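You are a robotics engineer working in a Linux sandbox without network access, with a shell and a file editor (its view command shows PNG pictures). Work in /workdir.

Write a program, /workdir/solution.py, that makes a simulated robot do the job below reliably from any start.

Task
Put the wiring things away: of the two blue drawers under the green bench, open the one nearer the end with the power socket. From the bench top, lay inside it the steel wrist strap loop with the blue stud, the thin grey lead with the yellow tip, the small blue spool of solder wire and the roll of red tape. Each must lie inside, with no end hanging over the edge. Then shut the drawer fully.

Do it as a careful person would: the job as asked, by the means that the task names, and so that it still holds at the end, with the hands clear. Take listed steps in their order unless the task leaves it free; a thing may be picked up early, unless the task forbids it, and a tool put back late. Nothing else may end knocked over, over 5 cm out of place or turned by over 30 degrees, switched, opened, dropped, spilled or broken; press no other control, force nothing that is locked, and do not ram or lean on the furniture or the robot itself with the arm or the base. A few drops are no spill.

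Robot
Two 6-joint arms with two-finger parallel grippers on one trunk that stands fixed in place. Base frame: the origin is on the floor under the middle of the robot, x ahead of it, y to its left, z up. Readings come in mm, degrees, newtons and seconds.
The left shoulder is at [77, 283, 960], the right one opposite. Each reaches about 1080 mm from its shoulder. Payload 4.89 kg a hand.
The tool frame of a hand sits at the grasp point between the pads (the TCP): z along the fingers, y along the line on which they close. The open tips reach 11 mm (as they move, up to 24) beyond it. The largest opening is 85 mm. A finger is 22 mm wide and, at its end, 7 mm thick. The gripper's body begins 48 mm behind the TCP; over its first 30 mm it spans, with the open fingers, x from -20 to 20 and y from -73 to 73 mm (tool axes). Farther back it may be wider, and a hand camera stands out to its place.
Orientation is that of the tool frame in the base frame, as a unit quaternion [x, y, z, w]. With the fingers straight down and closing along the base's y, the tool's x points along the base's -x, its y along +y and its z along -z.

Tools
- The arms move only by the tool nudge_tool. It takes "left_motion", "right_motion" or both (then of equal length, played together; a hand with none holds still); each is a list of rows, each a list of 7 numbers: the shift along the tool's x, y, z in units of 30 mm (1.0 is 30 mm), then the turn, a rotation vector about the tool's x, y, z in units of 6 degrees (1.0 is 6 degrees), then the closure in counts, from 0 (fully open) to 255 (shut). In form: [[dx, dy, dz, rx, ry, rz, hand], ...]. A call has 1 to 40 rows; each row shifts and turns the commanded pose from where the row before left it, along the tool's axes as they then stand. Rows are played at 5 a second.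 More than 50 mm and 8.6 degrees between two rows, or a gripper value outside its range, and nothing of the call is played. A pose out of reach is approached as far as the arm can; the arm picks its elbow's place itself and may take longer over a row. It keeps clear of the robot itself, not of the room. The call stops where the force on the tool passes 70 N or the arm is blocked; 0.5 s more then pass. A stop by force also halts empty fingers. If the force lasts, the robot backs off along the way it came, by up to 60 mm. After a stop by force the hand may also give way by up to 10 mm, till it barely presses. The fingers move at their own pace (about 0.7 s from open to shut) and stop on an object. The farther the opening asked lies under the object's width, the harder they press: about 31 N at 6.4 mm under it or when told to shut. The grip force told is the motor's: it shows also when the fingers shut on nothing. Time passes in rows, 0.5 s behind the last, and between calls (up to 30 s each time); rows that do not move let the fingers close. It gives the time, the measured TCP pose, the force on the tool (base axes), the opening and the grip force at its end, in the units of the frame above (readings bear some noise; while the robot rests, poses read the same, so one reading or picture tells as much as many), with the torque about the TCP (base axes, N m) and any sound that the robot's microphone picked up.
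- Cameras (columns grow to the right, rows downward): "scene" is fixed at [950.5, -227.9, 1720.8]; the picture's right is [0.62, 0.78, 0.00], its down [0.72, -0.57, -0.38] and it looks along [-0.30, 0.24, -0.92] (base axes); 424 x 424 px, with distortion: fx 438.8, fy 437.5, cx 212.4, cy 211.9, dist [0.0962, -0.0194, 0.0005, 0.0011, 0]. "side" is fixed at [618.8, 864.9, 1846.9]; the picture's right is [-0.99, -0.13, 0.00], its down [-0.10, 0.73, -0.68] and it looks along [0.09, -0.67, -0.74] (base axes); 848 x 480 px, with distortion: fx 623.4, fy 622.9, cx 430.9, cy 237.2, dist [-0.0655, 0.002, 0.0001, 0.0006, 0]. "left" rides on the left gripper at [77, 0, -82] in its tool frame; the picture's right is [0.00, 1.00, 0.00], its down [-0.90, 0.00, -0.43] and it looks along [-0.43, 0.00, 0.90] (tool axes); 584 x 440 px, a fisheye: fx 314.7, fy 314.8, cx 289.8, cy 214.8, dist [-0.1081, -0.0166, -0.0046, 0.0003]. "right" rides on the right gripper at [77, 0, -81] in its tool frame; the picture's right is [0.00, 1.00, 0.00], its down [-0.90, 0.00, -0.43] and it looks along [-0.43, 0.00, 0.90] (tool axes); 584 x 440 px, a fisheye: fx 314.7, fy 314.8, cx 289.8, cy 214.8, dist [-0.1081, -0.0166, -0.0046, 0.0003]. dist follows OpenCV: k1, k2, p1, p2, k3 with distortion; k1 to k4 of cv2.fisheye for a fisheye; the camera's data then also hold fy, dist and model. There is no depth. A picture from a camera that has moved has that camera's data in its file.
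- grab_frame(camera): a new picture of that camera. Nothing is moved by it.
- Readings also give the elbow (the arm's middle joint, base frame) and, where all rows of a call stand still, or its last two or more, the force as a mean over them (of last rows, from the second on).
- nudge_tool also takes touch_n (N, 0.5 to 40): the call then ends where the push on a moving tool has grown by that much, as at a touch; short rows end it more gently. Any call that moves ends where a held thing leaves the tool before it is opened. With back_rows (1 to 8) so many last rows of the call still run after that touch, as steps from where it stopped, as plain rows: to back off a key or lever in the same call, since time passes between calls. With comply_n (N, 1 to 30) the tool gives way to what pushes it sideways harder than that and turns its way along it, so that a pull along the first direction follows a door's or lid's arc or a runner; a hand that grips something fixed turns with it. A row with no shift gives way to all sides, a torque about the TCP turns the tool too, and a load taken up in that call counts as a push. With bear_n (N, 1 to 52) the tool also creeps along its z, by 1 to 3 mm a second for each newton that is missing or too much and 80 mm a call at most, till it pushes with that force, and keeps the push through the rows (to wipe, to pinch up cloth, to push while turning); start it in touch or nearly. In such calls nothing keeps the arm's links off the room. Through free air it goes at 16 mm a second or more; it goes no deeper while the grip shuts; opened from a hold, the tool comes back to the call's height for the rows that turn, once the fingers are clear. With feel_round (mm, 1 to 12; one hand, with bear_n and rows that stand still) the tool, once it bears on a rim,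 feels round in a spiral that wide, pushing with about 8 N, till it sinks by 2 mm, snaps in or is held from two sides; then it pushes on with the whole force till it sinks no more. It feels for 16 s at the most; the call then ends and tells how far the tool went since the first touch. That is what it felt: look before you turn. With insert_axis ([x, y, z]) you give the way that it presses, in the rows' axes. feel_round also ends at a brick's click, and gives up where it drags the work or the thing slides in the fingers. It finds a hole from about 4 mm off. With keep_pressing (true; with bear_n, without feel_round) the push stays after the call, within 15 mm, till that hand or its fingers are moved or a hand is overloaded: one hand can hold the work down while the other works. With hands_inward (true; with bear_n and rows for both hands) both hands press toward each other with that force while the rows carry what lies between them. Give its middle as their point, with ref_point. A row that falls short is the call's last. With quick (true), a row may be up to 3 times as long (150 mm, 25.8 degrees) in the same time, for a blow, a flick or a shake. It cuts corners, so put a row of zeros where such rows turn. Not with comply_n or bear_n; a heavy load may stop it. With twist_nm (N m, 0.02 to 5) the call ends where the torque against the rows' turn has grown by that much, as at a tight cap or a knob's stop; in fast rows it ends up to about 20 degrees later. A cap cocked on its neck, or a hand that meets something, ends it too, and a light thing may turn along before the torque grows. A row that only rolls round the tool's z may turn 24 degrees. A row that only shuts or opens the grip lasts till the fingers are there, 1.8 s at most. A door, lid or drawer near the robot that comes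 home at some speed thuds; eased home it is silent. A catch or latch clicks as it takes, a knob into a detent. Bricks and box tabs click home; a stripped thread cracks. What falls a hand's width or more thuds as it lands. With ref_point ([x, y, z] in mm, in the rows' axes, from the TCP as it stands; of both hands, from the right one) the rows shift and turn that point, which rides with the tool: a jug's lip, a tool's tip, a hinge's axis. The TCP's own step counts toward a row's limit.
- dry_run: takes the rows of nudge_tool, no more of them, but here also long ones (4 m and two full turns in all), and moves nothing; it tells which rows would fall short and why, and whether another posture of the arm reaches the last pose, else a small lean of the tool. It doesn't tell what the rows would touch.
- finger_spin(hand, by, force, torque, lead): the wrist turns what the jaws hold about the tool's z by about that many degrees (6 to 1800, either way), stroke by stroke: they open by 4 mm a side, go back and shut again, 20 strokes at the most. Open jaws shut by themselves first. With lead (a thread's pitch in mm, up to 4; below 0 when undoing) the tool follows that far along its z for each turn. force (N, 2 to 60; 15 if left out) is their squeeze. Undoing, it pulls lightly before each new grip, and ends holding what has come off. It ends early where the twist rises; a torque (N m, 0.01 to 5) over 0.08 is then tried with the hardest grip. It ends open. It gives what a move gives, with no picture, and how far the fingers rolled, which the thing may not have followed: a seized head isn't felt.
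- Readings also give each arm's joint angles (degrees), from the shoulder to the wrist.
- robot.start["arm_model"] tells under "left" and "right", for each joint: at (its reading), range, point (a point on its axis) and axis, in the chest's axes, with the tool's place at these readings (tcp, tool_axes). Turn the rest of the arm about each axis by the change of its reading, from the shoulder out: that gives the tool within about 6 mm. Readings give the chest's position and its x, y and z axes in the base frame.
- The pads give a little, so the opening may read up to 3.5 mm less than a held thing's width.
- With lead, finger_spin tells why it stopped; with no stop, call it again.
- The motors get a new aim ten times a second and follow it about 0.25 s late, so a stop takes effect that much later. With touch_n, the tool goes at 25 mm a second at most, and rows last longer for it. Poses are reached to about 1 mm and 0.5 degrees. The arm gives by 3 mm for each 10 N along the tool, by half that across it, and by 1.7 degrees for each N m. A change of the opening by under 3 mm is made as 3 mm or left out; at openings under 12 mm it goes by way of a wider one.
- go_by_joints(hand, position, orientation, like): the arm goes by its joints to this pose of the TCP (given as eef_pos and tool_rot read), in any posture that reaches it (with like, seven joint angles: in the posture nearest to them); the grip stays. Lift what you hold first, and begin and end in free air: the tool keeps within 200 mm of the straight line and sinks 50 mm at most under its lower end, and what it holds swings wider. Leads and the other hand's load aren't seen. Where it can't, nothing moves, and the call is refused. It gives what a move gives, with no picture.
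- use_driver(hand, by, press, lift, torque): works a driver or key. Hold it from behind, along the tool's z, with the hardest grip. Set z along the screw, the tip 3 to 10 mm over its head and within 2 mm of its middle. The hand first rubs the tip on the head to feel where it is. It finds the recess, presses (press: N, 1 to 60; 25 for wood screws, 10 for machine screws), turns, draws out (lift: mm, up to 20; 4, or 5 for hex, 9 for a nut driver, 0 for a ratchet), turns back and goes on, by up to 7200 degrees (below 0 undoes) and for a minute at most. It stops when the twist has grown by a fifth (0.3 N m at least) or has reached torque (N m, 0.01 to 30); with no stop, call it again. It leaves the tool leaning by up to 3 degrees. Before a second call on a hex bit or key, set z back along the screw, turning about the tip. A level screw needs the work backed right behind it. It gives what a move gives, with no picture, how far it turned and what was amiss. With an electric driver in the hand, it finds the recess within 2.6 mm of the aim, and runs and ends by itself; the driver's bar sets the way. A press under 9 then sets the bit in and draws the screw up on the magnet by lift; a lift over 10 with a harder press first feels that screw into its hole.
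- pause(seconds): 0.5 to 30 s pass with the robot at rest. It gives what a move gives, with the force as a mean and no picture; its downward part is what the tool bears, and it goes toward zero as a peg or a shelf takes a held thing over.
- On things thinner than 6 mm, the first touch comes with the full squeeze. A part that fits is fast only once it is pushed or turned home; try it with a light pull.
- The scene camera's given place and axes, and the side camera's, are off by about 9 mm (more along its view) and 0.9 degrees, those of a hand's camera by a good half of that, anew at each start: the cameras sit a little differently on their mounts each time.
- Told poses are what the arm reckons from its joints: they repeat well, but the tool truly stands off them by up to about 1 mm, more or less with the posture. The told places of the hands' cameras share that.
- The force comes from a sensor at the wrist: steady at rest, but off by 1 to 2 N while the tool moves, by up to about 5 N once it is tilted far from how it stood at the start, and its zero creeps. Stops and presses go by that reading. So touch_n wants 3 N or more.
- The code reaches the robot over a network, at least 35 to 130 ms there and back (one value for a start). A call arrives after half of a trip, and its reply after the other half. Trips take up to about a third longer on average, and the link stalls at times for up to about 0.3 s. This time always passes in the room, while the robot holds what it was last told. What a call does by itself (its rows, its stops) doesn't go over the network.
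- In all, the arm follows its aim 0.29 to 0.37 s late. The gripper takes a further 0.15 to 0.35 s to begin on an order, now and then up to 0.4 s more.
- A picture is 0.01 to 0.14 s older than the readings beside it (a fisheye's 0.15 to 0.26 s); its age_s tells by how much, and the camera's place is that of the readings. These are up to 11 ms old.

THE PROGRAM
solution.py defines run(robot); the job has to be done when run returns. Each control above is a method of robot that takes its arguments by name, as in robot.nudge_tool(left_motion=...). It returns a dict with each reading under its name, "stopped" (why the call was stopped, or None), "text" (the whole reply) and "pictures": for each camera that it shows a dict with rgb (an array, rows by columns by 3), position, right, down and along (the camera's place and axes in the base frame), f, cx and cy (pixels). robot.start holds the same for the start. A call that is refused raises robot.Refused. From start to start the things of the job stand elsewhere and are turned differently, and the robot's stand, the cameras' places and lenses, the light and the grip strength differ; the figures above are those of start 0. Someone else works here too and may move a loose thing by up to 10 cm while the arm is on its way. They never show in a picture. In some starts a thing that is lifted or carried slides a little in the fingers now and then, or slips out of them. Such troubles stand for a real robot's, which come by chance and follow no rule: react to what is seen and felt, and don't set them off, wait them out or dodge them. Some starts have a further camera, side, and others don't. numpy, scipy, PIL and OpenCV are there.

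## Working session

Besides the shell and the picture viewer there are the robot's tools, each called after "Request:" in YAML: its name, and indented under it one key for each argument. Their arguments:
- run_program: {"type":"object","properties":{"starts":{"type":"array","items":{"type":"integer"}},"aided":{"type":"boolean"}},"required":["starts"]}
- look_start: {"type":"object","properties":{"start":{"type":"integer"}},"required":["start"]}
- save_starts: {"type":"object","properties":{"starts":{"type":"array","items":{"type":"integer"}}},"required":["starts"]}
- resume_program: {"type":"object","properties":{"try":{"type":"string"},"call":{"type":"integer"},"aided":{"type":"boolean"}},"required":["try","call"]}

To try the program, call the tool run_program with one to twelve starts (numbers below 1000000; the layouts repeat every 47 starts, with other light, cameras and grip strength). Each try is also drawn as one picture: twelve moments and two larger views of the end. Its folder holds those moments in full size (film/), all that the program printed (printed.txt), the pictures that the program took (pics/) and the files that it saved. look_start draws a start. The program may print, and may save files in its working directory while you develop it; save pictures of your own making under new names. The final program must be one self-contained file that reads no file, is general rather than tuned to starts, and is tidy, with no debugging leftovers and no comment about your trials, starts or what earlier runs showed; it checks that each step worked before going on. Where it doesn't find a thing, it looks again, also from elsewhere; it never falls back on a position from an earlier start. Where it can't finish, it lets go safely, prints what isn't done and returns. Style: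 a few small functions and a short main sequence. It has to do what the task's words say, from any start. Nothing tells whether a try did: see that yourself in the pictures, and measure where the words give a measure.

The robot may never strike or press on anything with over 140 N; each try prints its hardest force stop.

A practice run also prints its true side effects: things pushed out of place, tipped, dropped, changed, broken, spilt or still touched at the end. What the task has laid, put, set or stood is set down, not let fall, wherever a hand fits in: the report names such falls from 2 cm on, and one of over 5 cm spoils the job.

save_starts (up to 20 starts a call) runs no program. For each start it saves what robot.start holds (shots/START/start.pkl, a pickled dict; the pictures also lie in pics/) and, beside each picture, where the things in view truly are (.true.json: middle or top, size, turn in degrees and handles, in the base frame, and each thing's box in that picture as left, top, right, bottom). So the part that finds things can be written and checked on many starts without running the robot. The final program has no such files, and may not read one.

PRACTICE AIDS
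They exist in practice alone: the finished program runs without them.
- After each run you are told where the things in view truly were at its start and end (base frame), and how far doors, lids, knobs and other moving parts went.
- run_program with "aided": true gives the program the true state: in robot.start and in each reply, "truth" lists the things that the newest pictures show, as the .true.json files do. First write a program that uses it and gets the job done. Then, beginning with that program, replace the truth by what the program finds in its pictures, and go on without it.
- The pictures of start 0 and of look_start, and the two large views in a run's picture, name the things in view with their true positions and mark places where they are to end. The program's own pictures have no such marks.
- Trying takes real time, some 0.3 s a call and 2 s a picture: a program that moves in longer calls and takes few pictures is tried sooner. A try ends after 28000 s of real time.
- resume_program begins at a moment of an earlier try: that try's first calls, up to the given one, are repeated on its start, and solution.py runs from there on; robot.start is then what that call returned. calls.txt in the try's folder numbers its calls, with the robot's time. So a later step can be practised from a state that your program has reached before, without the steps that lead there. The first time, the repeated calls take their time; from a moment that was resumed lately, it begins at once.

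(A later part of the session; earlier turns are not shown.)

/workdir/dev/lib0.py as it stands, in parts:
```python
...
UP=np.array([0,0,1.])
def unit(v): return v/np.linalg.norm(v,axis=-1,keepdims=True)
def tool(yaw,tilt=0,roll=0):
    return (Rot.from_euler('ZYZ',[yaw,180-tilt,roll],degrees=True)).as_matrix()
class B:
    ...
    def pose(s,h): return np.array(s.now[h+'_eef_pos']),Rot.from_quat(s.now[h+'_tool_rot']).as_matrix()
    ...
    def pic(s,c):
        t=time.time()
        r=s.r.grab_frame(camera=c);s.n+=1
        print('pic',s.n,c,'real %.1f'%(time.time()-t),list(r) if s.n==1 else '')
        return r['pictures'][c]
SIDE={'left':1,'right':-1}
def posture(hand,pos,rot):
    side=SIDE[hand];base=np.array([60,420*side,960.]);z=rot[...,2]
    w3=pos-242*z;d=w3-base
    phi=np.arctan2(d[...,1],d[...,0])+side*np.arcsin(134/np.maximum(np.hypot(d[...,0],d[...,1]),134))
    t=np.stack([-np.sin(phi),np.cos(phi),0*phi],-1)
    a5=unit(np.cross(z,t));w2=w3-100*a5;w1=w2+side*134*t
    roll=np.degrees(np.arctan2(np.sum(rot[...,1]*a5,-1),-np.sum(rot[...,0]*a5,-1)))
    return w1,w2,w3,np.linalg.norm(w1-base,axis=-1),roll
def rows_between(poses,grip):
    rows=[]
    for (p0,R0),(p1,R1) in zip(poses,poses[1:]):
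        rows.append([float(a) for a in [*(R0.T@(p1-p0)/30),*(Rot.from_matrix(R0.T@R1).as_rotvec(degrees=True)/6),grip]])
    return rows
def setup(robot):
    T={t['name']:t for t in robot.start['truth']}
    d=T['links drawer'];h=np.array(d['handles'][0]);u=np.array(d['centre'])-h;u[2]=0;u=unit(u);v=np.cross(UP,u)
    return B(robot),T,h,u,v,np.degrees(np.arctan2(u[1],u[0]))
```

View /tmp/a.png

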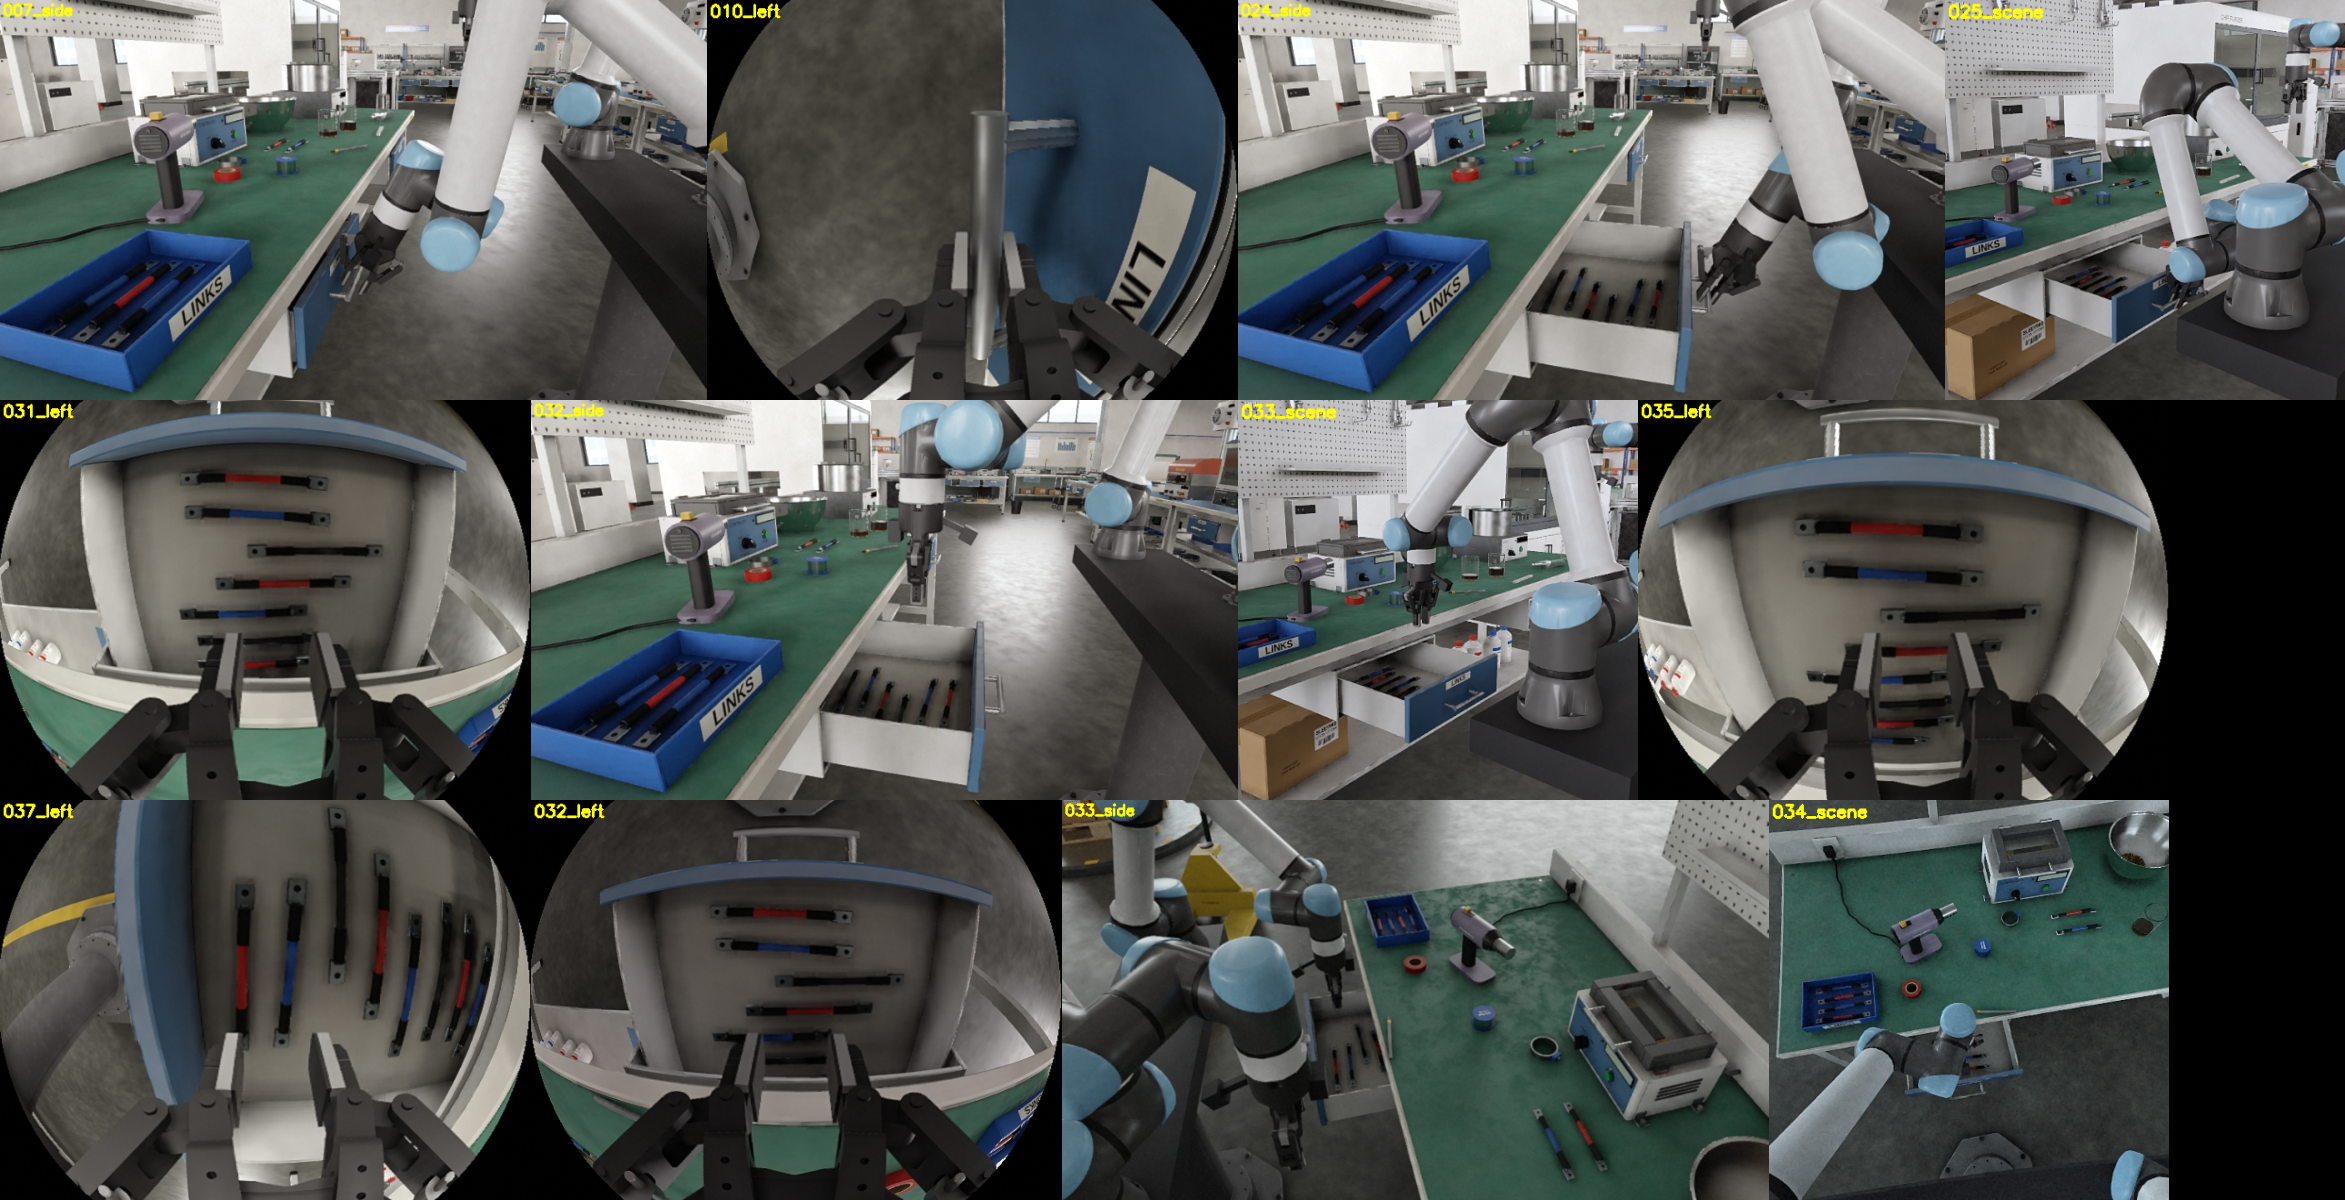

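```bash
cd /workdir; cat >> dev/lib0.py <<'E'
def orient(hand,pos,z,roll):
    R=np.zeros(np.shape(z)+(3,));R[...,2]=z
    _,w2,w3,_,_=posture(hand,pos,R)
    x0=unit(w2-w3);y0=np.cross(z,x0);r=np.radians(roll)[...,None]
    x=np.cos(r)*x0+np.sin(r)*y0
    return np.stack([x,np.cross(z,x),z],-1)
def leg(hand,a,b,step=46):
    r0,r1=posture(hand,*a)[4],posture(hand,*b)[4]
    n=int(np.linalg.norm(b[0]-a[0])/step)+1
    while True:
        P=np.linspace(a[0],b[0],n+1);R=orient(hand,P,unit(np.linspace(a[1][:,2],b[1][:,2],n+1)),np.linspace(r0,r1,n+1))
        if Rot.from_matrix(R[:-1].transpose(0,2,1)@R[1:]).magnitude().max()<np.radians(8.4): return list(zip(P,R))
        n+=1
def go(b,hand,p,R,step=46,grip=None,**kw):
    if grip is not None:b.grip[hand]=grip
    p=np.array(p,float)
    rows=rows_between(leg(hand,b.pose(hand),(p,R),step),b.grip[hand])+[[0]*6+[b.grip[hand]]]*2
    t=time.time();s=b;h=hand
    b.now=b.r.nudge_tool(**{hand+'_motion':rows},**kw)
    p1,R1=s.pose(h);po=posture(h,p,R)
    print(h,'=>',p.round(1),'span %.1f roll %.1f'%po[3:],'err',(p1-p).round(1),'%.2f'%np.degrees(Rot.from_matrix(R1.T@R).magnitude()),'F',s.now[h+'_ft_force'],'w',s.now[h+'_width'],s.now[h+'_grip_force'],'q',s.now[h+'_joint angles'],s.now['stopped'],'t',s.now['time'])
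def toward(hand,p,tilt,roll,span=805):
    base=np.array([60,420*SIDE[hand],p[2]]);e=unit(p-base)
    z=np.sin(np.radians(tilt))*e-np.cos(np.radians(tilt))*UP
    while posture(hand,p,orient(hand,p,z,np.array(roll)))[3]>span:p=p-1*e
    return p,orient(hand,p,z,np.array(roll))
E
cat dev/lib0.py > solution.py; cat >> solution.py <<'E'
def run(robot):
    b,T,h,u,v,yaw=setup(robot)
    at=lambda a,c,z:np.array([*(h+a*u+c*v)[:2],z])
    park=lambda hand:go(b,hand,*toward(hand,np.array([400,600.*SIDE[hand],1090]),0,0))
    park('right')
    go(b,'left',at(-150,0,1000),tool(yaw));b.pic('left')
    for hand,vs in (('left',(130,170,-60)),('right',(-400,-470,-220))):
        go(b,hand,*toward(hand,at(100,vs[0],1080),0,0));b.pic(hand)
        for c in vs[1:]:
            go(b,hand,*toward(hand,at(370,c,1060),25,165*SIDE[hand]));b.pic(hand)
        park(hand)
E
```

```text
(no output)
```

Request:
run_program:
  starts: [0,2,3,4,10,20,24,25,28,30,34,38]
  aided: true

```text
start 0: the program ran to its end; ended at 42 s after 17 calls; force stops 0; side effects: none; picture: runs/006_start0/film.png
truly, at the start (base frame, mm): links drawer middle [896.0, 203.0, 633.0], slid to 0.0 (shut 0.0, open 363.0); steel wrist band middle [981.0, -9.0, 808.0], turned -44.0 degrees; crimped lead middle [870.0, -201.0, 804.0], turned -87.0 degrees; solder wire spool middle [819.0, -215.0, 818.0], turned 14.0 degrees; insulating tape middle [781.0, 158.0, 809.0], turned 105.0 degrees; heat gun switch middle [992.0, 311.0, 977.0], slid to 0.0 (shut 0.0, open 14.0); battery link middle [792.0, 551.0, 809.0], turned -91.0 degrees; battery link middle [827.0, 544.0, 809.0], turned -87.0 degrees; links tray middle [844.0, 552.0, 820.0], turned -89.0 degrees; battery link middle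 [862.0, 545.0, 809.0], turned -87.0 degrees; heat gun middle [1017.0, 247.0, 885.0], turned -69.0 degrees; battery link middle [897.0, 552.0, 809.0], turned -91.0 degrees
truly, at the end (base frame, mm): links drawer middle [896.0, 203.0, 633.0], slid to 0.0 (shut 0.0, open 363.0); steel wrist band middle [981.0, -9.0, 808.0], turned -44.0 degrees; crimped lead middle [870.0, -201.0, 804.0], turned -87.0 degrees; solder wire spool middle [819.0, -215.0, 818.0], turned 14.0 degrees; insulating tape middle [781.0, 158.0, 809.0], turned 105.0 degrees
truly, parts that move: links drawer slides from 0 (shut) to 363 (open) mm: 0 at the start, 0 to 0 on the way, 0 at the end; heat gun switch slides from 0 (shut) to 14 (open) mm: 0 at the start, 0 to 0 on the way, 0 at the end; continuity tester power switch turns from 0 (shut) to 90 (open) degrees: 0 at the start, 0 to 0 on the way, 0 at the end; continuity tester lid turns from 0 (shut) to 85 (open) degrees: -0 at the start, -0 to -0 on the way, -0 at the end; continuity tester start button slides from 0 (shut) to 4 (open) mm: -0 at the start, -0 to -0 on the way, -0 at the end
right => [ 400. -600. 1090.] span 454.2 roll -0.0 err [ 0.1  0.4 -1. ] 0.12 F [-0.2, -0.1, 0.2] w 85.2 0.1 q [-48.3, -17.8, 0.0, 112.6, 94.7, 89.9, 0.0] None t 3.5
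left => [ 532.   197.9 1000. ] span 492.8 roll -11.1 err [0.1 0.  0.2] 0.34 F [0.4, -0.2, 0.4] w 85.2 0.1 q [10.3, 5.2, 0.0, 105.9, 111.1, 90.0, 11.4] None t 5.6
pic 1 left real 1.1 ['stopped', 'text', 'taken', 'truth', 'pictures']
left => [ 780.2  331.4 1080. ] span 712.0 roll 0.0 err [ 0.6 -1.4  0. ] 0.49 F [0.0, -0.3, 0.1] w 85.2 0.1 q [-3.5, 31.4, 0.0, 58.7, 90.2, 90.2, -0.3] None t 8.1
pic 2 left real 0.8 
left => [1017.6  376.6 1060. ] span 804.3 roll 165.0 err [-0.   0.5  0.1] 0.22 F [0.3, 0.8, 1.4] w 85.2 0.0 q [-6.5, 60.3, 0.0, 19.9, 104.7, 86.2, -164.9] None t 13.2
pic 3 left real 1.1 
left => [ 984.4  164.1 1060. ] span 804.8 roll 165.0 err [-0.7  0.1 -0.3] 0.36 F [0.7, 1.2, 1.4] w 85.2 0.1 q [6.4, 59.5, 0.0, 21.5, 106.1, 86.0, -165.0] None t 15.4
pic 4 left real 0.9 
left => [ 400.  600. 1090.] span 454.2 roll 0.0 err [1.1 0.8 3.3] 0.26 F [0.6, -0.3, 0.1] w 85.2 0.1 q [-48.0, -17.5, 0.0, 111.9, 94.4, 90.3, 0.3] None t 22.9
right => [ 787.6 -198.6 1080. ] span 742.8 roll -0.0 err [ 0.4 -0.2 -0.8] 0.21 F [-0.1, -0.1, -0.1] w 85.2 0.0 q [6.8, 37.2, 0.0, 49.5, 86.8, 90.1, 0.1] None t 26.6
pic 5 right real 0.9 
right => [1007.2 -272.8 1060. ] span 804.3 roll -165.0 err [ 0.1  1.1 -0.1] 0.20 F [0.7, 0.4, 0.6] w 85.2 0.1 q [-0.1, 60.4, 0.0, 19.6, 104.7, 86.4, -164.8] None t 31.7
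pic 6 right real 1.1 
right => [ 947.6  -58.5 1060. ] span 804.1 roll -165.0 err [-0.9 -0.9  0. ] 0.21 F [1.9, 0.4, 0.6] w 85.2 0.0 q [13.1, 59.6, 0.0, 21.2, 105.4, 86.3, -165.1] None t 33.9
pic 7 right real 0.9 
right => [ 400. -600. 1090.] span 454.2 roll -0.0 err [ 1.6 -1.6 -2.5] 0.40 F [0.0, 0.1, 0.0] w 85.2 0.0 q [-48.3, -17.4, 0.0, 112.7, 95.2, 89.9, -0.4] None t 41.6

start 2: the program ran to its end; ended at 42 s after 17 calls; force stops 0; side effects: none; picture: runs/006_start2/film.png
truly, at the start (base frame, mm): links drawer middle [922.0, 167.0, 633.0], slid to 0.0 (shut 0.0, open 363.0); steel wrist band middle [1057.0, -99.0, 808.0], turned 7.0 degrees; crimped lead middle [824.0, -169.0, 804.0], turned 44.0 degrees; solder wire spool middle [957.0, -236.0, 818.0], turned -46.0 degrees; insulating tape middle [765.0, 338.0, 809.0], turned 122.0 degrees; battery link middle [816.0, 515.0, 809.0], turned -91.0 degrees; battery link middle [852.0, 508.0, 809.0], turned -87.0 degrees; links tray middle [868.0, 516.0, 820.0], turned -89.0 degrees; battery link middle [887.0, 509.0, 809.0], turned -87.0 degrees; battery link middle [921.0, 516.0, 809.0], turned -90.0 degrees; heat gun switch middle [1018.0, 275.0, 977.0], slid to 0.0 (shut 0.0, open 14.0); heat gun middle [1042.0, 211.0, 885.0], turned -69.0 degrees
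truly, at the end (base frame, mm): links drawer middle [922.0, 167.0, 633.0], slid to 0.0 (shut 0.0, open 363.0); steel wrist band middle [1057.0, -99.0, 808.0], turned 7.0 degrees; crimped lead middle [824.0, -169.0, 804.0], turned 44.0 degrees; solder wire spool middle [957.0, -236.0, 818.0], turned -46.0 degrees; insulating tape middle [765.0, 338.0, 809.0], turned 122.0 degrees
truly, parts that move: links drawer slides from 0 (shut) to 363 (open) mm: 0 at the start, 0 to 0 on the way, 0 at the end; heat gun switch slides from 0 (shut) to 14 (open) mm: 0 at the start, 0 to 0 on the way, 0 at the end; continuity tester power switch turns from 0 (shut) to 90 (open) degrees: 0 at the start, 0 to 0 on the way, 0 at the end; continuity tester lid turns from 0 (shut) to 85 (open) degrees: -0 at the start, -0 to -0 on the way, -0 at the end; continuity tester start button slides from 0 (shut) to 4 (open) mm: -0 at the start, -0 to -0 on the way, -0 at the end
right => [ 400. -600. 1090.] span 454.2 roll -0.0 err [-0.2 -0.3  0. ] 0.32 F [0.1, 0.1, -0.5] w 85.2 0.0 q [-48.2, -17.7, 0.0, 112.4, 94.6, 90.1, -0.1] None t 2.9
left => [ 558.   161.9 1000. ] span 526.6 roll -14.4 err [-0.6  0.1 -0.3] 0.34 F [0.2, 0.2, 0.1] w 85.2 0.0 q [13.6, 10.4, 0.0, 99.9, 110.3, 90.0, 14.1] None t 5.0
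pic 1 left real 1.1 ['stopped', 'text', 'taken', 'truth', 'pictures']
left => [ 806.2  295.4 1080. ] span 739.2 roll 0.0 err [-0.7  1.4  0.9] 0.32 F [-0.1, 0.4, 0.3] w 85.2 0.2 q [-0.9, 36.6, 0.0, 50.2, 86.5, 89.9, 0.1] None t 7.7
pic 2 left real 0.9 
left => [1015.8  343.9 1060. ] span 804.5 roll 165.0 err [0.4 1.  0.7] 0.41 F [-0.7, -0.2, -0.9] w 85.2 0.0 q [-4.4, 60.0, 0.0, 20.6, 105.6, 86.5, -164.8] None t 12.9
pic 3 left real 1.1 
left => [ 977.4  140.1 1060. ] span 804.9 roll 165.0 err [-0.1 -1.1  0.4] 0.15 F [-0.4, 0.0, -0.7] w 85.2 0.0 q [8.1, 60.5, 0.0, 19.5, 104.7, 86.4, -164.9] None t 15.4
pic 4 left real 1.0 
left => [ 400.  600. 1090.] span 454.2 roll 0.0 err [ 1.   2.1 -1.5] 0.47 F [0.5, 0.1, 0.0] w 85.2 0.1 q [-48.7, -17.5, 0.0, 112.6, 94.9, 89.6, -0.5] None t 23.0
right => [ 813.6 -234.6 1080. ] span 756.6 roll 0.0 err [ 0.9 -1.5  0.8] 0.15 F [0.8, 0.2, -0.4] w 85.2 0.1 q [3.8, 40.3, 0.0, 44.0, 84.3, 90.1, 0.0] None t 26.8
pic 5 right real 0.9 
right => [1012.  -309.2 1060. ] span 804.2 roll -165.0 err [ 0.2 -1.3  1.3] 0.31 F [0.3, -0.1, -0.3] w 85.2 0.1 q [-2.4, 59.8, 0.0, 20.9, 105.7, 86.3, -164.8] None t 32.0
pic 6 right real 1.2 
right => [ 961.6  -94.  1060. ] span 804.5 roll -165.0 err [ 0.1  0.7 -0.1] 0.27 F [0.0, -0.3, -0.8] w 85.2 0.0 q [10.9, 60.6, 0.0, 19.1, 104.2, 86.2, -165.1] None t 34.3
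pic 7 right real 1.1 
right => [ 400. -600. 1090.] span 454.2 roll -0.0 err [-0.2 -0.3 -2.4] 0.17 F [0.7, 0.4, -0.6] w 85.2 0.1 q [-48.4, -17.9, 0.0, 113.0, 95.2, 89.9, -0.2] None t 42.2

start 3: the program ran to its end; ended at 41 s after 17 calls; force stops 0; side effects: none; picture: runs/006_start3/film.png
truly, at the start (base frame, mm): links drawer middle [827.0, 88.0, 633.0], slid to 0.0 (shut 0.0, open 363.0); steel wrist band middle [1056.0, -91.0, 808.0], turned -5.0 degrees; crimped lead middle [751.0, -385.0, 804.0], turned -55.0 degrees; solder wire spool middle [961.0, -97.0, 818.0], turned -131.0 degrees; insulating tape middle [682.0, -10.0, 809.0], turned 107.0 degrees; heat gun switch middle [916.0, 203.0, 977.0], slid to 0.0 (shut 0.0, open 14.0); loose-sleeved battery link middle [956.0, -403.0, 805.0], turned -86.0 degrees; battery link middle [700.0, 429.0, 809.0], turned -88.0 degrees; battery link middle [735.0, 425.0, 809.0], turned -83.0 degrees; links tray middle [752.0, 434.0, 820.0], turned -86.0 degrees; heat gun middle [944.0, 141.0, 885.0], turned -66.0 degrees; battery link middle [770.0, 428.0, 809.0], turned -84.0 degrees; loose-sleeved battery link middle [1026.0, -398.0, 805.0], turned -86.0 degrees; hardener cup middle [933.0, -616.0, 847.0], turned -56.0 degrees
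truly, at the end (base frame, mm): links drawer middle [827.0, 88.0, 633.0], slid to 0.0 (shut 0.0, open 363.0); steel wrist band middle [1056.0, -91.0, 808.0], turned -5.0 degrees; crimped lead middle [751.0, -385.0, 804.0], turned -55.0 degrees; solder wire spool middle [961.0, -97.0, 818.0], turned -131.0 degrees; insulating tape middle [682.0, -10.0, 809.0], turned 107.0 degrees; battery link middle [700.0, 429.0, 809.0], turned -88.0 degrees
truly, parts that move: links drawer slides from 0 (shut) to 363 (open) mm: 0 at the start, 0 to 0 on the way, 0 at the end; heat gun switch slides from 0 (shut) to 14 (open) mm: 0 at the start, 0 to 0 on the way, 0 at the end; continuity tester power switch turns from 0 (shut) to 90 (open) degrees: 0 at the start, 0 to 0 on the way, 0 at the end; continuity tester lid turns from 0 (shut) to 85 (open) degrees: -0 at the start, -0 to -0 on the way, -0 at the end; continuity tester start button slides from 0 (shut) to 4 (open) mm: -0 at the start, -0 to -0 on the way, -0 at the end
right => [ 400. -600. 1090.] span 454.2 roll -0.0 err [-0.3  0.4 -0.4] 0.16 F [0.4, 0.5, -0.4] w 85.1 0.1 q [-48.3, -18.0, 0.0, 112.8, 94.9, 89.9, 0.0] None t 2.9
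left => [ 464.4   60.8 1000. ] span 509.3 roll -31.6 err [0.3 0.  0.5] 0.13 F [0.7, 0.3, 0.2] w 85.1 0.0 q [27.3, 7.8, 0.0, 103.0, 110.8, 90.1, 31.7] None t 5.0
pic 1 left real 1.1 ['stopped', 'text', 'taken', 'truth', 'pictures']
left => [ 704.   209.1 1080. ] span 670.4 roll -0.0 err [ 0.3  0.5 -1.3] 0.18 F [-0.2, 0.1, 0.5] w 85.1 0.0 q [6.7, 24.1, 0.0, 69.8, 93.8, 89.9, 0.1] None t 7.6
pic 2 left real 0.8 
left => [ 970.2  269.2 1060. ] span 770.2 roll 165.0 err [ 0.5 -0.6  0.2] 0.26 F [0.2, -0.5, 0.1] w 85.1 0.0 q [0.0, 50.4, 0.0, 38.5, 113.5, 85.9, -165.0] None t 12.8
pic 3 left real 1.1 
left => [ 946.7   56.6 1060. ] span 804.1 roll 165.0 err [-0.5 -0.9 -1. ] 0.38 F [0.1, -0.5, 0.6] w 85.1 0.0 q [13.4, 59.7, 0.0, 21.2, 105.8, 86.4, -165.2] None t 15.1
pic 4 left real 0.9 
left => [ 400.  600. 1090.] span 454.2 roll 0.0 err [-1.6 -1.4  0.7] 0.12 F [0.4, -0.2, 0.3] w 85.1 0.0 q [-48.4, -18.2, 0.0, 112.7, 94.6, 89.9, -0.1] None t 22.9
right => [ 743.7 -319.4 1080. ] span 681.9 roll 0.0 err [ 0.4  0.1 -0.8] 0.17 F [-0.1, 0.5, 0.0] w 85.1 0.0 q [-2.8, 26.1, 0.0, 66.8, 92.8, 89.9, 0.0] None t 26.0
pic 5 right real 1.0 
right => [1017.2 -369.  1060. ] span 804.3 roll -165.0 err [ 0.1 -0.4  0. ] 0.22 F [-1.3, 0.8, 0.2] w 85.1 0.0 q [-6.0, 60.4, 0.0, 19.5, 104.4, 86.2, -165.0] None t 31.2
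pic 6 right real 1.1 
right => [ 973.7 -127.9 1060. ] span 805.0 roll -165.0 err [-0.4  0.2 -1.2] 0.37 F [-1.2, 1.2, 0.0] w 85.1 0.0 q [8.8, 59.7, 0.0, 21.4, 106.1, 86.3, -165.1] None t 33.6
pic 7 right real 0.9 
right => [ 400. -600. 1090.] span 454.2 roll -0.0 err [0.3 0.5 3.5] 0.43 F [0.4, 0.9, 0.0] w 85.1 0.0 q [-48.0, -17.8, 0.0, 112.0, 94.3, 90.3, 0.5] None t 41.3

start 4: the program ran to its end; ended at 43 s after 17 calls; force stops 0; side effects: none; picture: runs/006_start4/film.png
truly, at the start (base frame, mm): links drawer middle [845.0, 209.0, 633.0], slid to 0.0 (shut 0.0, open 363.0); steel wrist band middle [799.0, 96.0, 808.0], turned 17.0 degrees; crimped lead middle [782.0, -18.0, 804.0], turned -131.0 degrees; solder wire spool middle [1047.0, 77.0, 818.0], turned -164.0 degrees; insulating tape middle [838.0, 368.0, 809.0], turned -160.0 degrees; battery link middle [732.0, 555.0, 809.0], turned -90.0 degrees; battery link middle [767.0, 549.0, 809.0], turned -85.0 degrees; links tray middle [784.0, 557.0, 820.0], turned -88.0 degrees; battery link middle [802.0, 551.0, 809.0], turned -86.0 degrees; battery link middle [837.0, 559.0, 809.0], turned -89.0 degrees; heat gun switch middle [938.0, 320.0, 977.0], slid to 0.0 (shut 0.0, open 14.0)
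truly, at the end (base frame, mm): links drawer middle [845.0, 209.0, 633.0], slid to 0.0 (shut 0.0, open 363.0); steel wrist band middle [799.0, 96.0, 808.0], turned 17.0 degrees; crimped lead middle [782.0, -18.0, 804.0], turned -131.0 degrees; solder wire spool middle [1047.0, 77.0, 818.0], turned -164.0 degrees; insulating tape middle [838.0, 368.0, 809.0], turned -160.0 degrees; battery link middle [732.0, 555.0, 809.0], turned -90.0 degrees
truly, parts that move: links drawer slides from 0 (shut) to 363 (open) mm: 0 at the start, 0 to 0 on the way, 0 at the end; heat gun switch slides from 0 (shut) to 14 (open) mm: 0 at the start, 0 to 0 on the way, 0 at the end; continuity tester power switch turns from 0 (shut) to 90 (open) degrees: 0 at the start, 0 to 0 on the way, 0 at the end; continuity tester lid turns from 0 (shut) to 85 (open) degrees: -0 at the start, -0 to -0 on the way, -0 at the end; continuity tester start button slides from 0 (shut) to 4 (open) mm: -0 at the start, -0 to -0 on the way, -0 at the end
right => [ 400. -600. 1090.] span 454.2 roll -0.0 err [0.3 0.3 0. ] 0.30 F [0.1, 0.2, -0.3] w 85.1 0.0 q [-48.3, -17.8, 0.0, 112.5, 94.6, 89.9, -0.3] None t 3.5
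left => [ 481.1  197.1 1000. ] span 455.1 roll -13.4 err [-0.7  0.6  0.6] 0.19 F [0.4, 0.9, -0.7] w 85.1 0.0 q [11.5, -1.2, 0.0, 112.4, 111.2, 90.0, 13.5] None t 6.3
pic 1 left real 1.1 ['stopped', 'text', 'taken', 'truth', 'pictures']
left => [ 726.7  335.2 1080. ] span 665.6 roll -0.0 err [ 0.5 -1.4 -1. ] 0.20 F [-0.4, 0.8, -0.3] w 85.1 0.0 q [-4.1, 23.3, 0.0, 71.0, 94.4, 90.1, 0.0] None t 8.9
pic 2 left real 0.9 
left => [ 995.2  384.  1060. ] span 782.8 roll 165.0 err [ 0.5 -0.5 -0.5] 0.14 F [-0.5, 0.4, -0.7] w 85.1 0.2 q [-7.0, 53.5, 0.0, 32.9, 111.0, 86.1, -165.0] None t 14.2
pic 3 left real 1.0 
left => [ 982.6  159.8 1060. ] span 804.3 roll 165.0 err [-0.8  0.1  0.1] 0.15 F [-0.3, 0.8, -0.9] w 85.1 0.1 q [6.7, 59.6, 0.0, 21.3, 105.7, 86.1, -165.0] None t 16.4
pic 4 left real 0.8 
left => [ 400.  600. 1090.] span 454.2 roll 0.0 err [1.1 0.6 1.6] 0.28 F [0.1, 0.3, -0.3] w 85.1 0.1 q [-48.1, -17.7, 0.0, 112.3, 94.8, 90.2, 0.0] None t 24.0
right => [ 744.  -194.5 1080. ] span 707.3 roll 0.0 err [ 1.7 -1.9 -0.7] 0.51 F [0.3, -0.7, 0.1] w 85.1 0.1 q [7.5, 30.6, 0.0, 60.2, 90.9, 90.3, 0.2] None t 27.7
pic 5 right real 0.8 
right => [1005.3 -257.5 1060. ] span 804.9 roll -165.0 err [ 0.4  1.  -0.9] 0.31 F [0.0, 0.0, -0.3] w 85.1 0.1 q [0.8, 60.6, 0.0, 19.4, 104.6, 86.1, -165.2] None t 32.9
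pic 6 right real 1.2 
right => [ 938.4  -36.2 1060. ] span 804.3 roll -165.0 err [0.3 0.1 0.1] 0.28 F [0.0, 0.1, 0.1] w 85.1 0.0 q [14.6, 60.5, 0.0, 19.4, 104.5, 86.2, -164.8] None t 35.3
pic 7 right real 0.8 
right => [ 400. -600. 1090.] span 454.2 roll -0.0 err [-0.4 -0.1 -1.8] 0.26 F [0.9, 0.2, -0.5] w 85.1 0.2 q [-48.3, -17.8, 0.0, 112.8, 94.9, 90.0, -0.2] None t 43.1

start 10: the program ran to its end; ended at 42 s after 17 calls; force stops 0; side effects: none; picture: runs/006_start10/film.png
truly, at the start (base frame, mm): links drawer middle [864.0, 63.0, 633.0], slid to 0.0 (shut 0.0, open 363.0); steel wrist band middle [726.0, 144.0, 808.0], turned 84.0 degrees; crimped lead middle [966.0, -296.0, 804.0], turned 26.0 degrees; solder wire spool middle [1069.0, -131.0, 818.0], turned -143.0 degrees; insulating tape middle [762.0, -73.0, 809.0], turned 72.0 degrees; battery link middle [778.0, 416.0, 809.0], turned -94.0 degrees; battery link middle [813.0, 407.0, 809.0], turned -90.0 degrees
truly, at the end (base frame, mm): links drawer middle [864.0, 63.0, 633.0], slid to 0.0 (shut 0.0, open 363.0); steel wrist band middle [726.0, 144.0, 808.0], turned 84.0 degrees; crimped lead middle [966.0, -296.0, 804.0], turned 26.0 degrees; solder wire spool middle [1069.0, -131.0, 818.0], turned -143.0 degrees; insulating tape middle [762.0, -73.0, 809.0], turned 72.0 degrees
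truly, parts that move: links drawer slides from 0 (shut) to 363 (open) mm: 0 at the start, 0 to 0 on the way, 0 at the end; heat gun switch slides from 0 (shut) to 14 (open) mm: 0 at the start, 0 to 0 on the way, 0 at the end; continuity tester power switch turns from 0 (shut) to 90 (open) degrees: 0 at the start, 0 to 0 on the way, 0 at the end; continuity tester lid turns from 0 (shut) to 85 (open) degrees: -0 at the start, -0 to -0 on the way, -0 at the end; continuity tester start button slides from 0 (shut) to 4 (open) mm: -0 at the start, -0 to -0 on the way, -0 at the end
right => [ 400. -600. 1090.] span 454.2 roll -0.0 err [0.1 0.  0.1] 0.12 F [0.5, 0.5, 0.0] w 85.3 0.0 q [-48.2, -17.8, 0.0, 112.6, 94.9, 90.1, 0.1] None t 3.1
left => [ 500.1   78.3 1000. ] span 523.3 roll -21.5 err [-0.1  0.1 -0.3] 0.16 F [0.2, 0.0, -0.1] w 85.3 0.3 q [23.9, 9.9, 0.0, 100.6, 110.5, 90.0, 21.3] None t 5.1
pic 1 left real 0.9 ['stopped', 'text', 'taken', 'truth', 'pictures']
left => [ 755.4  197.7 1080. ] span 715.9 roll -0.0 err [-0.6  1.4  1. ] 0.30 F [-0.2, 0.0, -0.2] w 85.3 0.1 q [7.1, 32.0, 0.0, 57.5, 89.4, 90.2, 0.1] None t 7.8
pic 2 left real 0.8 
left => [1000.3  231.6 1060. ] span 804.7 roll 165.0 err [ 0.2 -0.5 -0.1] 0.50 F [1.2, 0.0, -0.1] w 85.3 0.0 q [2.3, 59.9, 0.0, 20.8, 105.7, 85.8, -165.1] None t 13.1
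pic 3 left real 1.1 
left => [ 936.7   32.1 1060. ] span 804.4 roll 165.0 err [ 1.  -0.8 -0.4] 0.26 F [1.5, 0.4, 0.3] w 85.3 0.0 q [15.0, 60.5, 0.0, 19.5, 104.8, 86.5, -164.8] None t 15.4
pic 4 left real 0.9 
left => [ 400.  600. 1090.] span 454.2 roll 0.0 err [-1.1 -1.3  3.7] 0.29 F [0.4, -0.3, 0.3] w 85.3 0.0 q [-48.1, -18.0, 0.0, 112.2, 94.2, 90.2, 0.3] None t 23.3
right => [ 733.1 -331.8 1080. ] span 671.4 roll -0.0 err [ 0.4 -1.   0.3] 0.33 F [-0.1, 0.1, 0.1] w 85.3 0.1 q [-4.1, 24.2, 0.0, 69.4, 93.6, 89.8, 0.1] None t 26.4
pic 5 right real 0.8 
right => [ 999.9 -413.1 1060. ] span 786.6 roll -165.0 err [0.3 0.3 0.6] 0.20 F [-1.5, -0.5, 0.4] w 85.3 0.1 q [-8.8, 54.3, 0.0, 31.4, 110.6, 86.2, -165.1] None t 31.7
pic 6 right real 1.1 
right => [ 985.3 -170.1 1060. ] span 804.2 roll -165.0 err [ 0.7 -0.3  0.4] 0.28 F [-1.2, -0.4, 0.9] w 85.3 0.2 q [6.1, 60.6, 0.0, 19.1, 104.2, 86.2, -165.0] None t 34.2
pic 7 right real 0.8 
right => [ 400. -600. 1090.] span 454.2 roll -0.0 err [-0.5  0.2 -2.3] 0.39 F [0.3, 0.2, 0.1] w 85.3 0.1 q [-48.3, -18.1, 0.0, 113.2, 95.5, 90.0, 0.2] None t 41.9

start 20: the program ran to its end; ended at 41 s after 17 calls; force stops 0; side effects: none; picture: runs/006_start20/film.png
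truly, at the start (base frame, mm): links drawer middle [842.0, 238.0, 633.0], slid to 0.0 (shut 0.0, open 363.0); steel wrist band middle [1028.0, 0.0, 808.0], turned -127.0 degrees; links drawer compartment top [886.0, 240.0, 605.0], turned -88.0 degrees; crimped lead middle [779.0, -261.0, 804.0], turned 55.0 degrees; solder wire spool middle [858.0, 29.0, 818.0], turned 151.0 degrees; insulating tape middle [971.0, 112.0, 809.0], turned -117.0 degrees; battery link middle [727.0, 583.0, 809.0], turned -90.0 degrees; battery link middle [763.0, 578.0, 809.0], turned -85.0 degrees; heat gun switch middle [935.0, 349.0, 977.0], slid to 0.0 (shut 0.0, open 14.0); links tray middle [779.0, 586.0, 820.0], turned -88.0 degrees; battery link middle [797.0, 580.0, 809.0], turned -86.0 degrees; battery link middle [832.0, 588.0, 809.0], turned -89.0 degrees; heat gun middle [961.0, 286.0, 885.0], turned -68.0 degrees
truly, at the end (base frame, mm): links drawer middle [842.0, 238.0, 633.0], slid to 0.0 (shut 0.0, open 363.0); steel wrist band middle [1028.0, 0.0, 808.0], turned -127.0 degrees; links drawer compartment top [886.0, 240.0, 605.0], turned -88.0 degrees; crimped lead middle [779.0, -261.0, 804.0], turned 55.0 degrees; solder wire spool middle [858.0, 29.0, 818.0], turned 151.0 degrees; insulating tape middle [971.0, 112.0, 809.0], turned -117.0 degrees; battery link middle [727.0, 583.0, 809.0], turned -90.0 degrees
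truly, parts that move: links drawer slides from 0 (shut) to 363 (open) mm: 0 at the start, 0 to 0 on the way, 0 at the end; heat gun switch slides from 0 (shut) to 14 (open) mm: 0 at the start, 0 to 0 on the way, 0 at the end; continuity tester power switch turns from 0 (shut) to 90 (open) degrees: 0 at the start, 0 to 0 on the way, 0 at the end; continuity tester lid turns from 0 (shut) to 85 (open) degrees: -0 at the start, -0 to -0 on the way, -0 at the end; continuity tester start button slides from 0 (shut) to 4 (open) mm: -0 at the start, -0 to -0 on the way, -0 at the end
right => [ 400. -600. 1090.] span 454.2 roll -0.0 err [ 0.   0.2 -1. ] 0.12 F [-0.6, -0.6, -0.3] w 85.3 0.1 q [-48.3, -17.8, 0.0, 112.7, 94.8, 89.9, 0.0] None t 3.0
left => [ 478.1  224.4 1000. ] span 443.1 roll -10.3 err [ 0.2  0.3 -0.1] 0.30 F [0.0, 0.2, 0.4] w 85.3 0.0 q [8.2, -3.1, 0.0, 114.3, 111.1, 90.0, 10.5] None t 5.3
pic 1 left real 1.1 ['stopped', 'text', 'taken', 'truth', 'pictures']
left => [ 723.1  363.6 1080. ] span 660.0 roll 0.0 err [ 0.1 -0.2  0.8] 0.34 F [-0.1, 0.1, 0.1] w 85.3 0.1 q [-6.8, 22.1, 0.0, 72.4, 94.8, 89.8, -0.1] None t 7.8
pic 2 left real 1.0 
left => [ 991.4  413.7 1060. ] span 778.5 roll 165.0 err [ 0.2 -0.4 -0.8] 0.13 F [-1.7, 0.4, -0.2] w 85.3 0.0 q [-8.9, 52.2, 0.0, 35.4, 112.3, 86.2, -165.0] None t 12.8
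pic 3 left real 1.2 
left => [ 990.3  186.3 1060. ] span 804.9 roll 165.0 err [-0.5 -0.   0.1] 0.18 F [-1.7, 0.2, -0.3] w 85.3 0.1 q [5.1, 60.1, 0.0, 20.1, 104.9, 86.3, -165.1] None t 14.9
pic 4 left real 0.9 
left => [ 400.  600. 1090.] span 454.2 roll 0.0 err [-0.4 -0.6 -1.7] 0.13 F [-0.1, 0.1, -0.2] w 85.3 0.0 q [-48.3, -17.9, 0.0, 112.9, 95.0, 90.0, 0.2] None t 22.4
right => [ 742.9 -166.  1080. ] span 714.6 roll 0.0 err [ 0.4 -1.  -1.2] 0.20 F [0.3, -0.2, -0.2] w 85.3 0.1 q [9.7, 31.9, 0.0, 58.1, 90.0, 90.0, 0.1] None t 26.1
pic 5 right real 0.8 
right => [ 999.6 -229.  1060. ] span 804.5 roll -165.0 err [0.5 0.2 0.1] 0.18 F [-0.5, 1.2, -0.2] w 85.3 0.1 q [2.6, 60.5, 0.0, 19.3, 104.6, 86.4, -165.0] None t 31.1
pic 6 right real 1.0 
right => [ 928.1  -12.6 1060. ] span 804.7 roll -165.0 err [-0.2 -0.4  1.3] 0.31 F [-1.2, 0.2, 0.2] w 85.3 0.1 q [16.1, 60.4, 0.0, 19.5, 104.4, 86.0, -164.8] None t 33.2
pic 7 right real 0.8 
right => [ 400. -600. 1090.] span 454.2 roll -0.0 err [ 2.4 -1.5 -1.2] 0.47 F [0.2, 0.6, -0.2] w 85.3 0.0 q [-48.1, -17.6, 0.0, 112.7, 95.5, 90.1, 0.0] None t 40.9

start 24: the program ran to its end; ended at 42 s after 17 calls; force stops 0; side effects: none; picture: runs/006_start24/film.png
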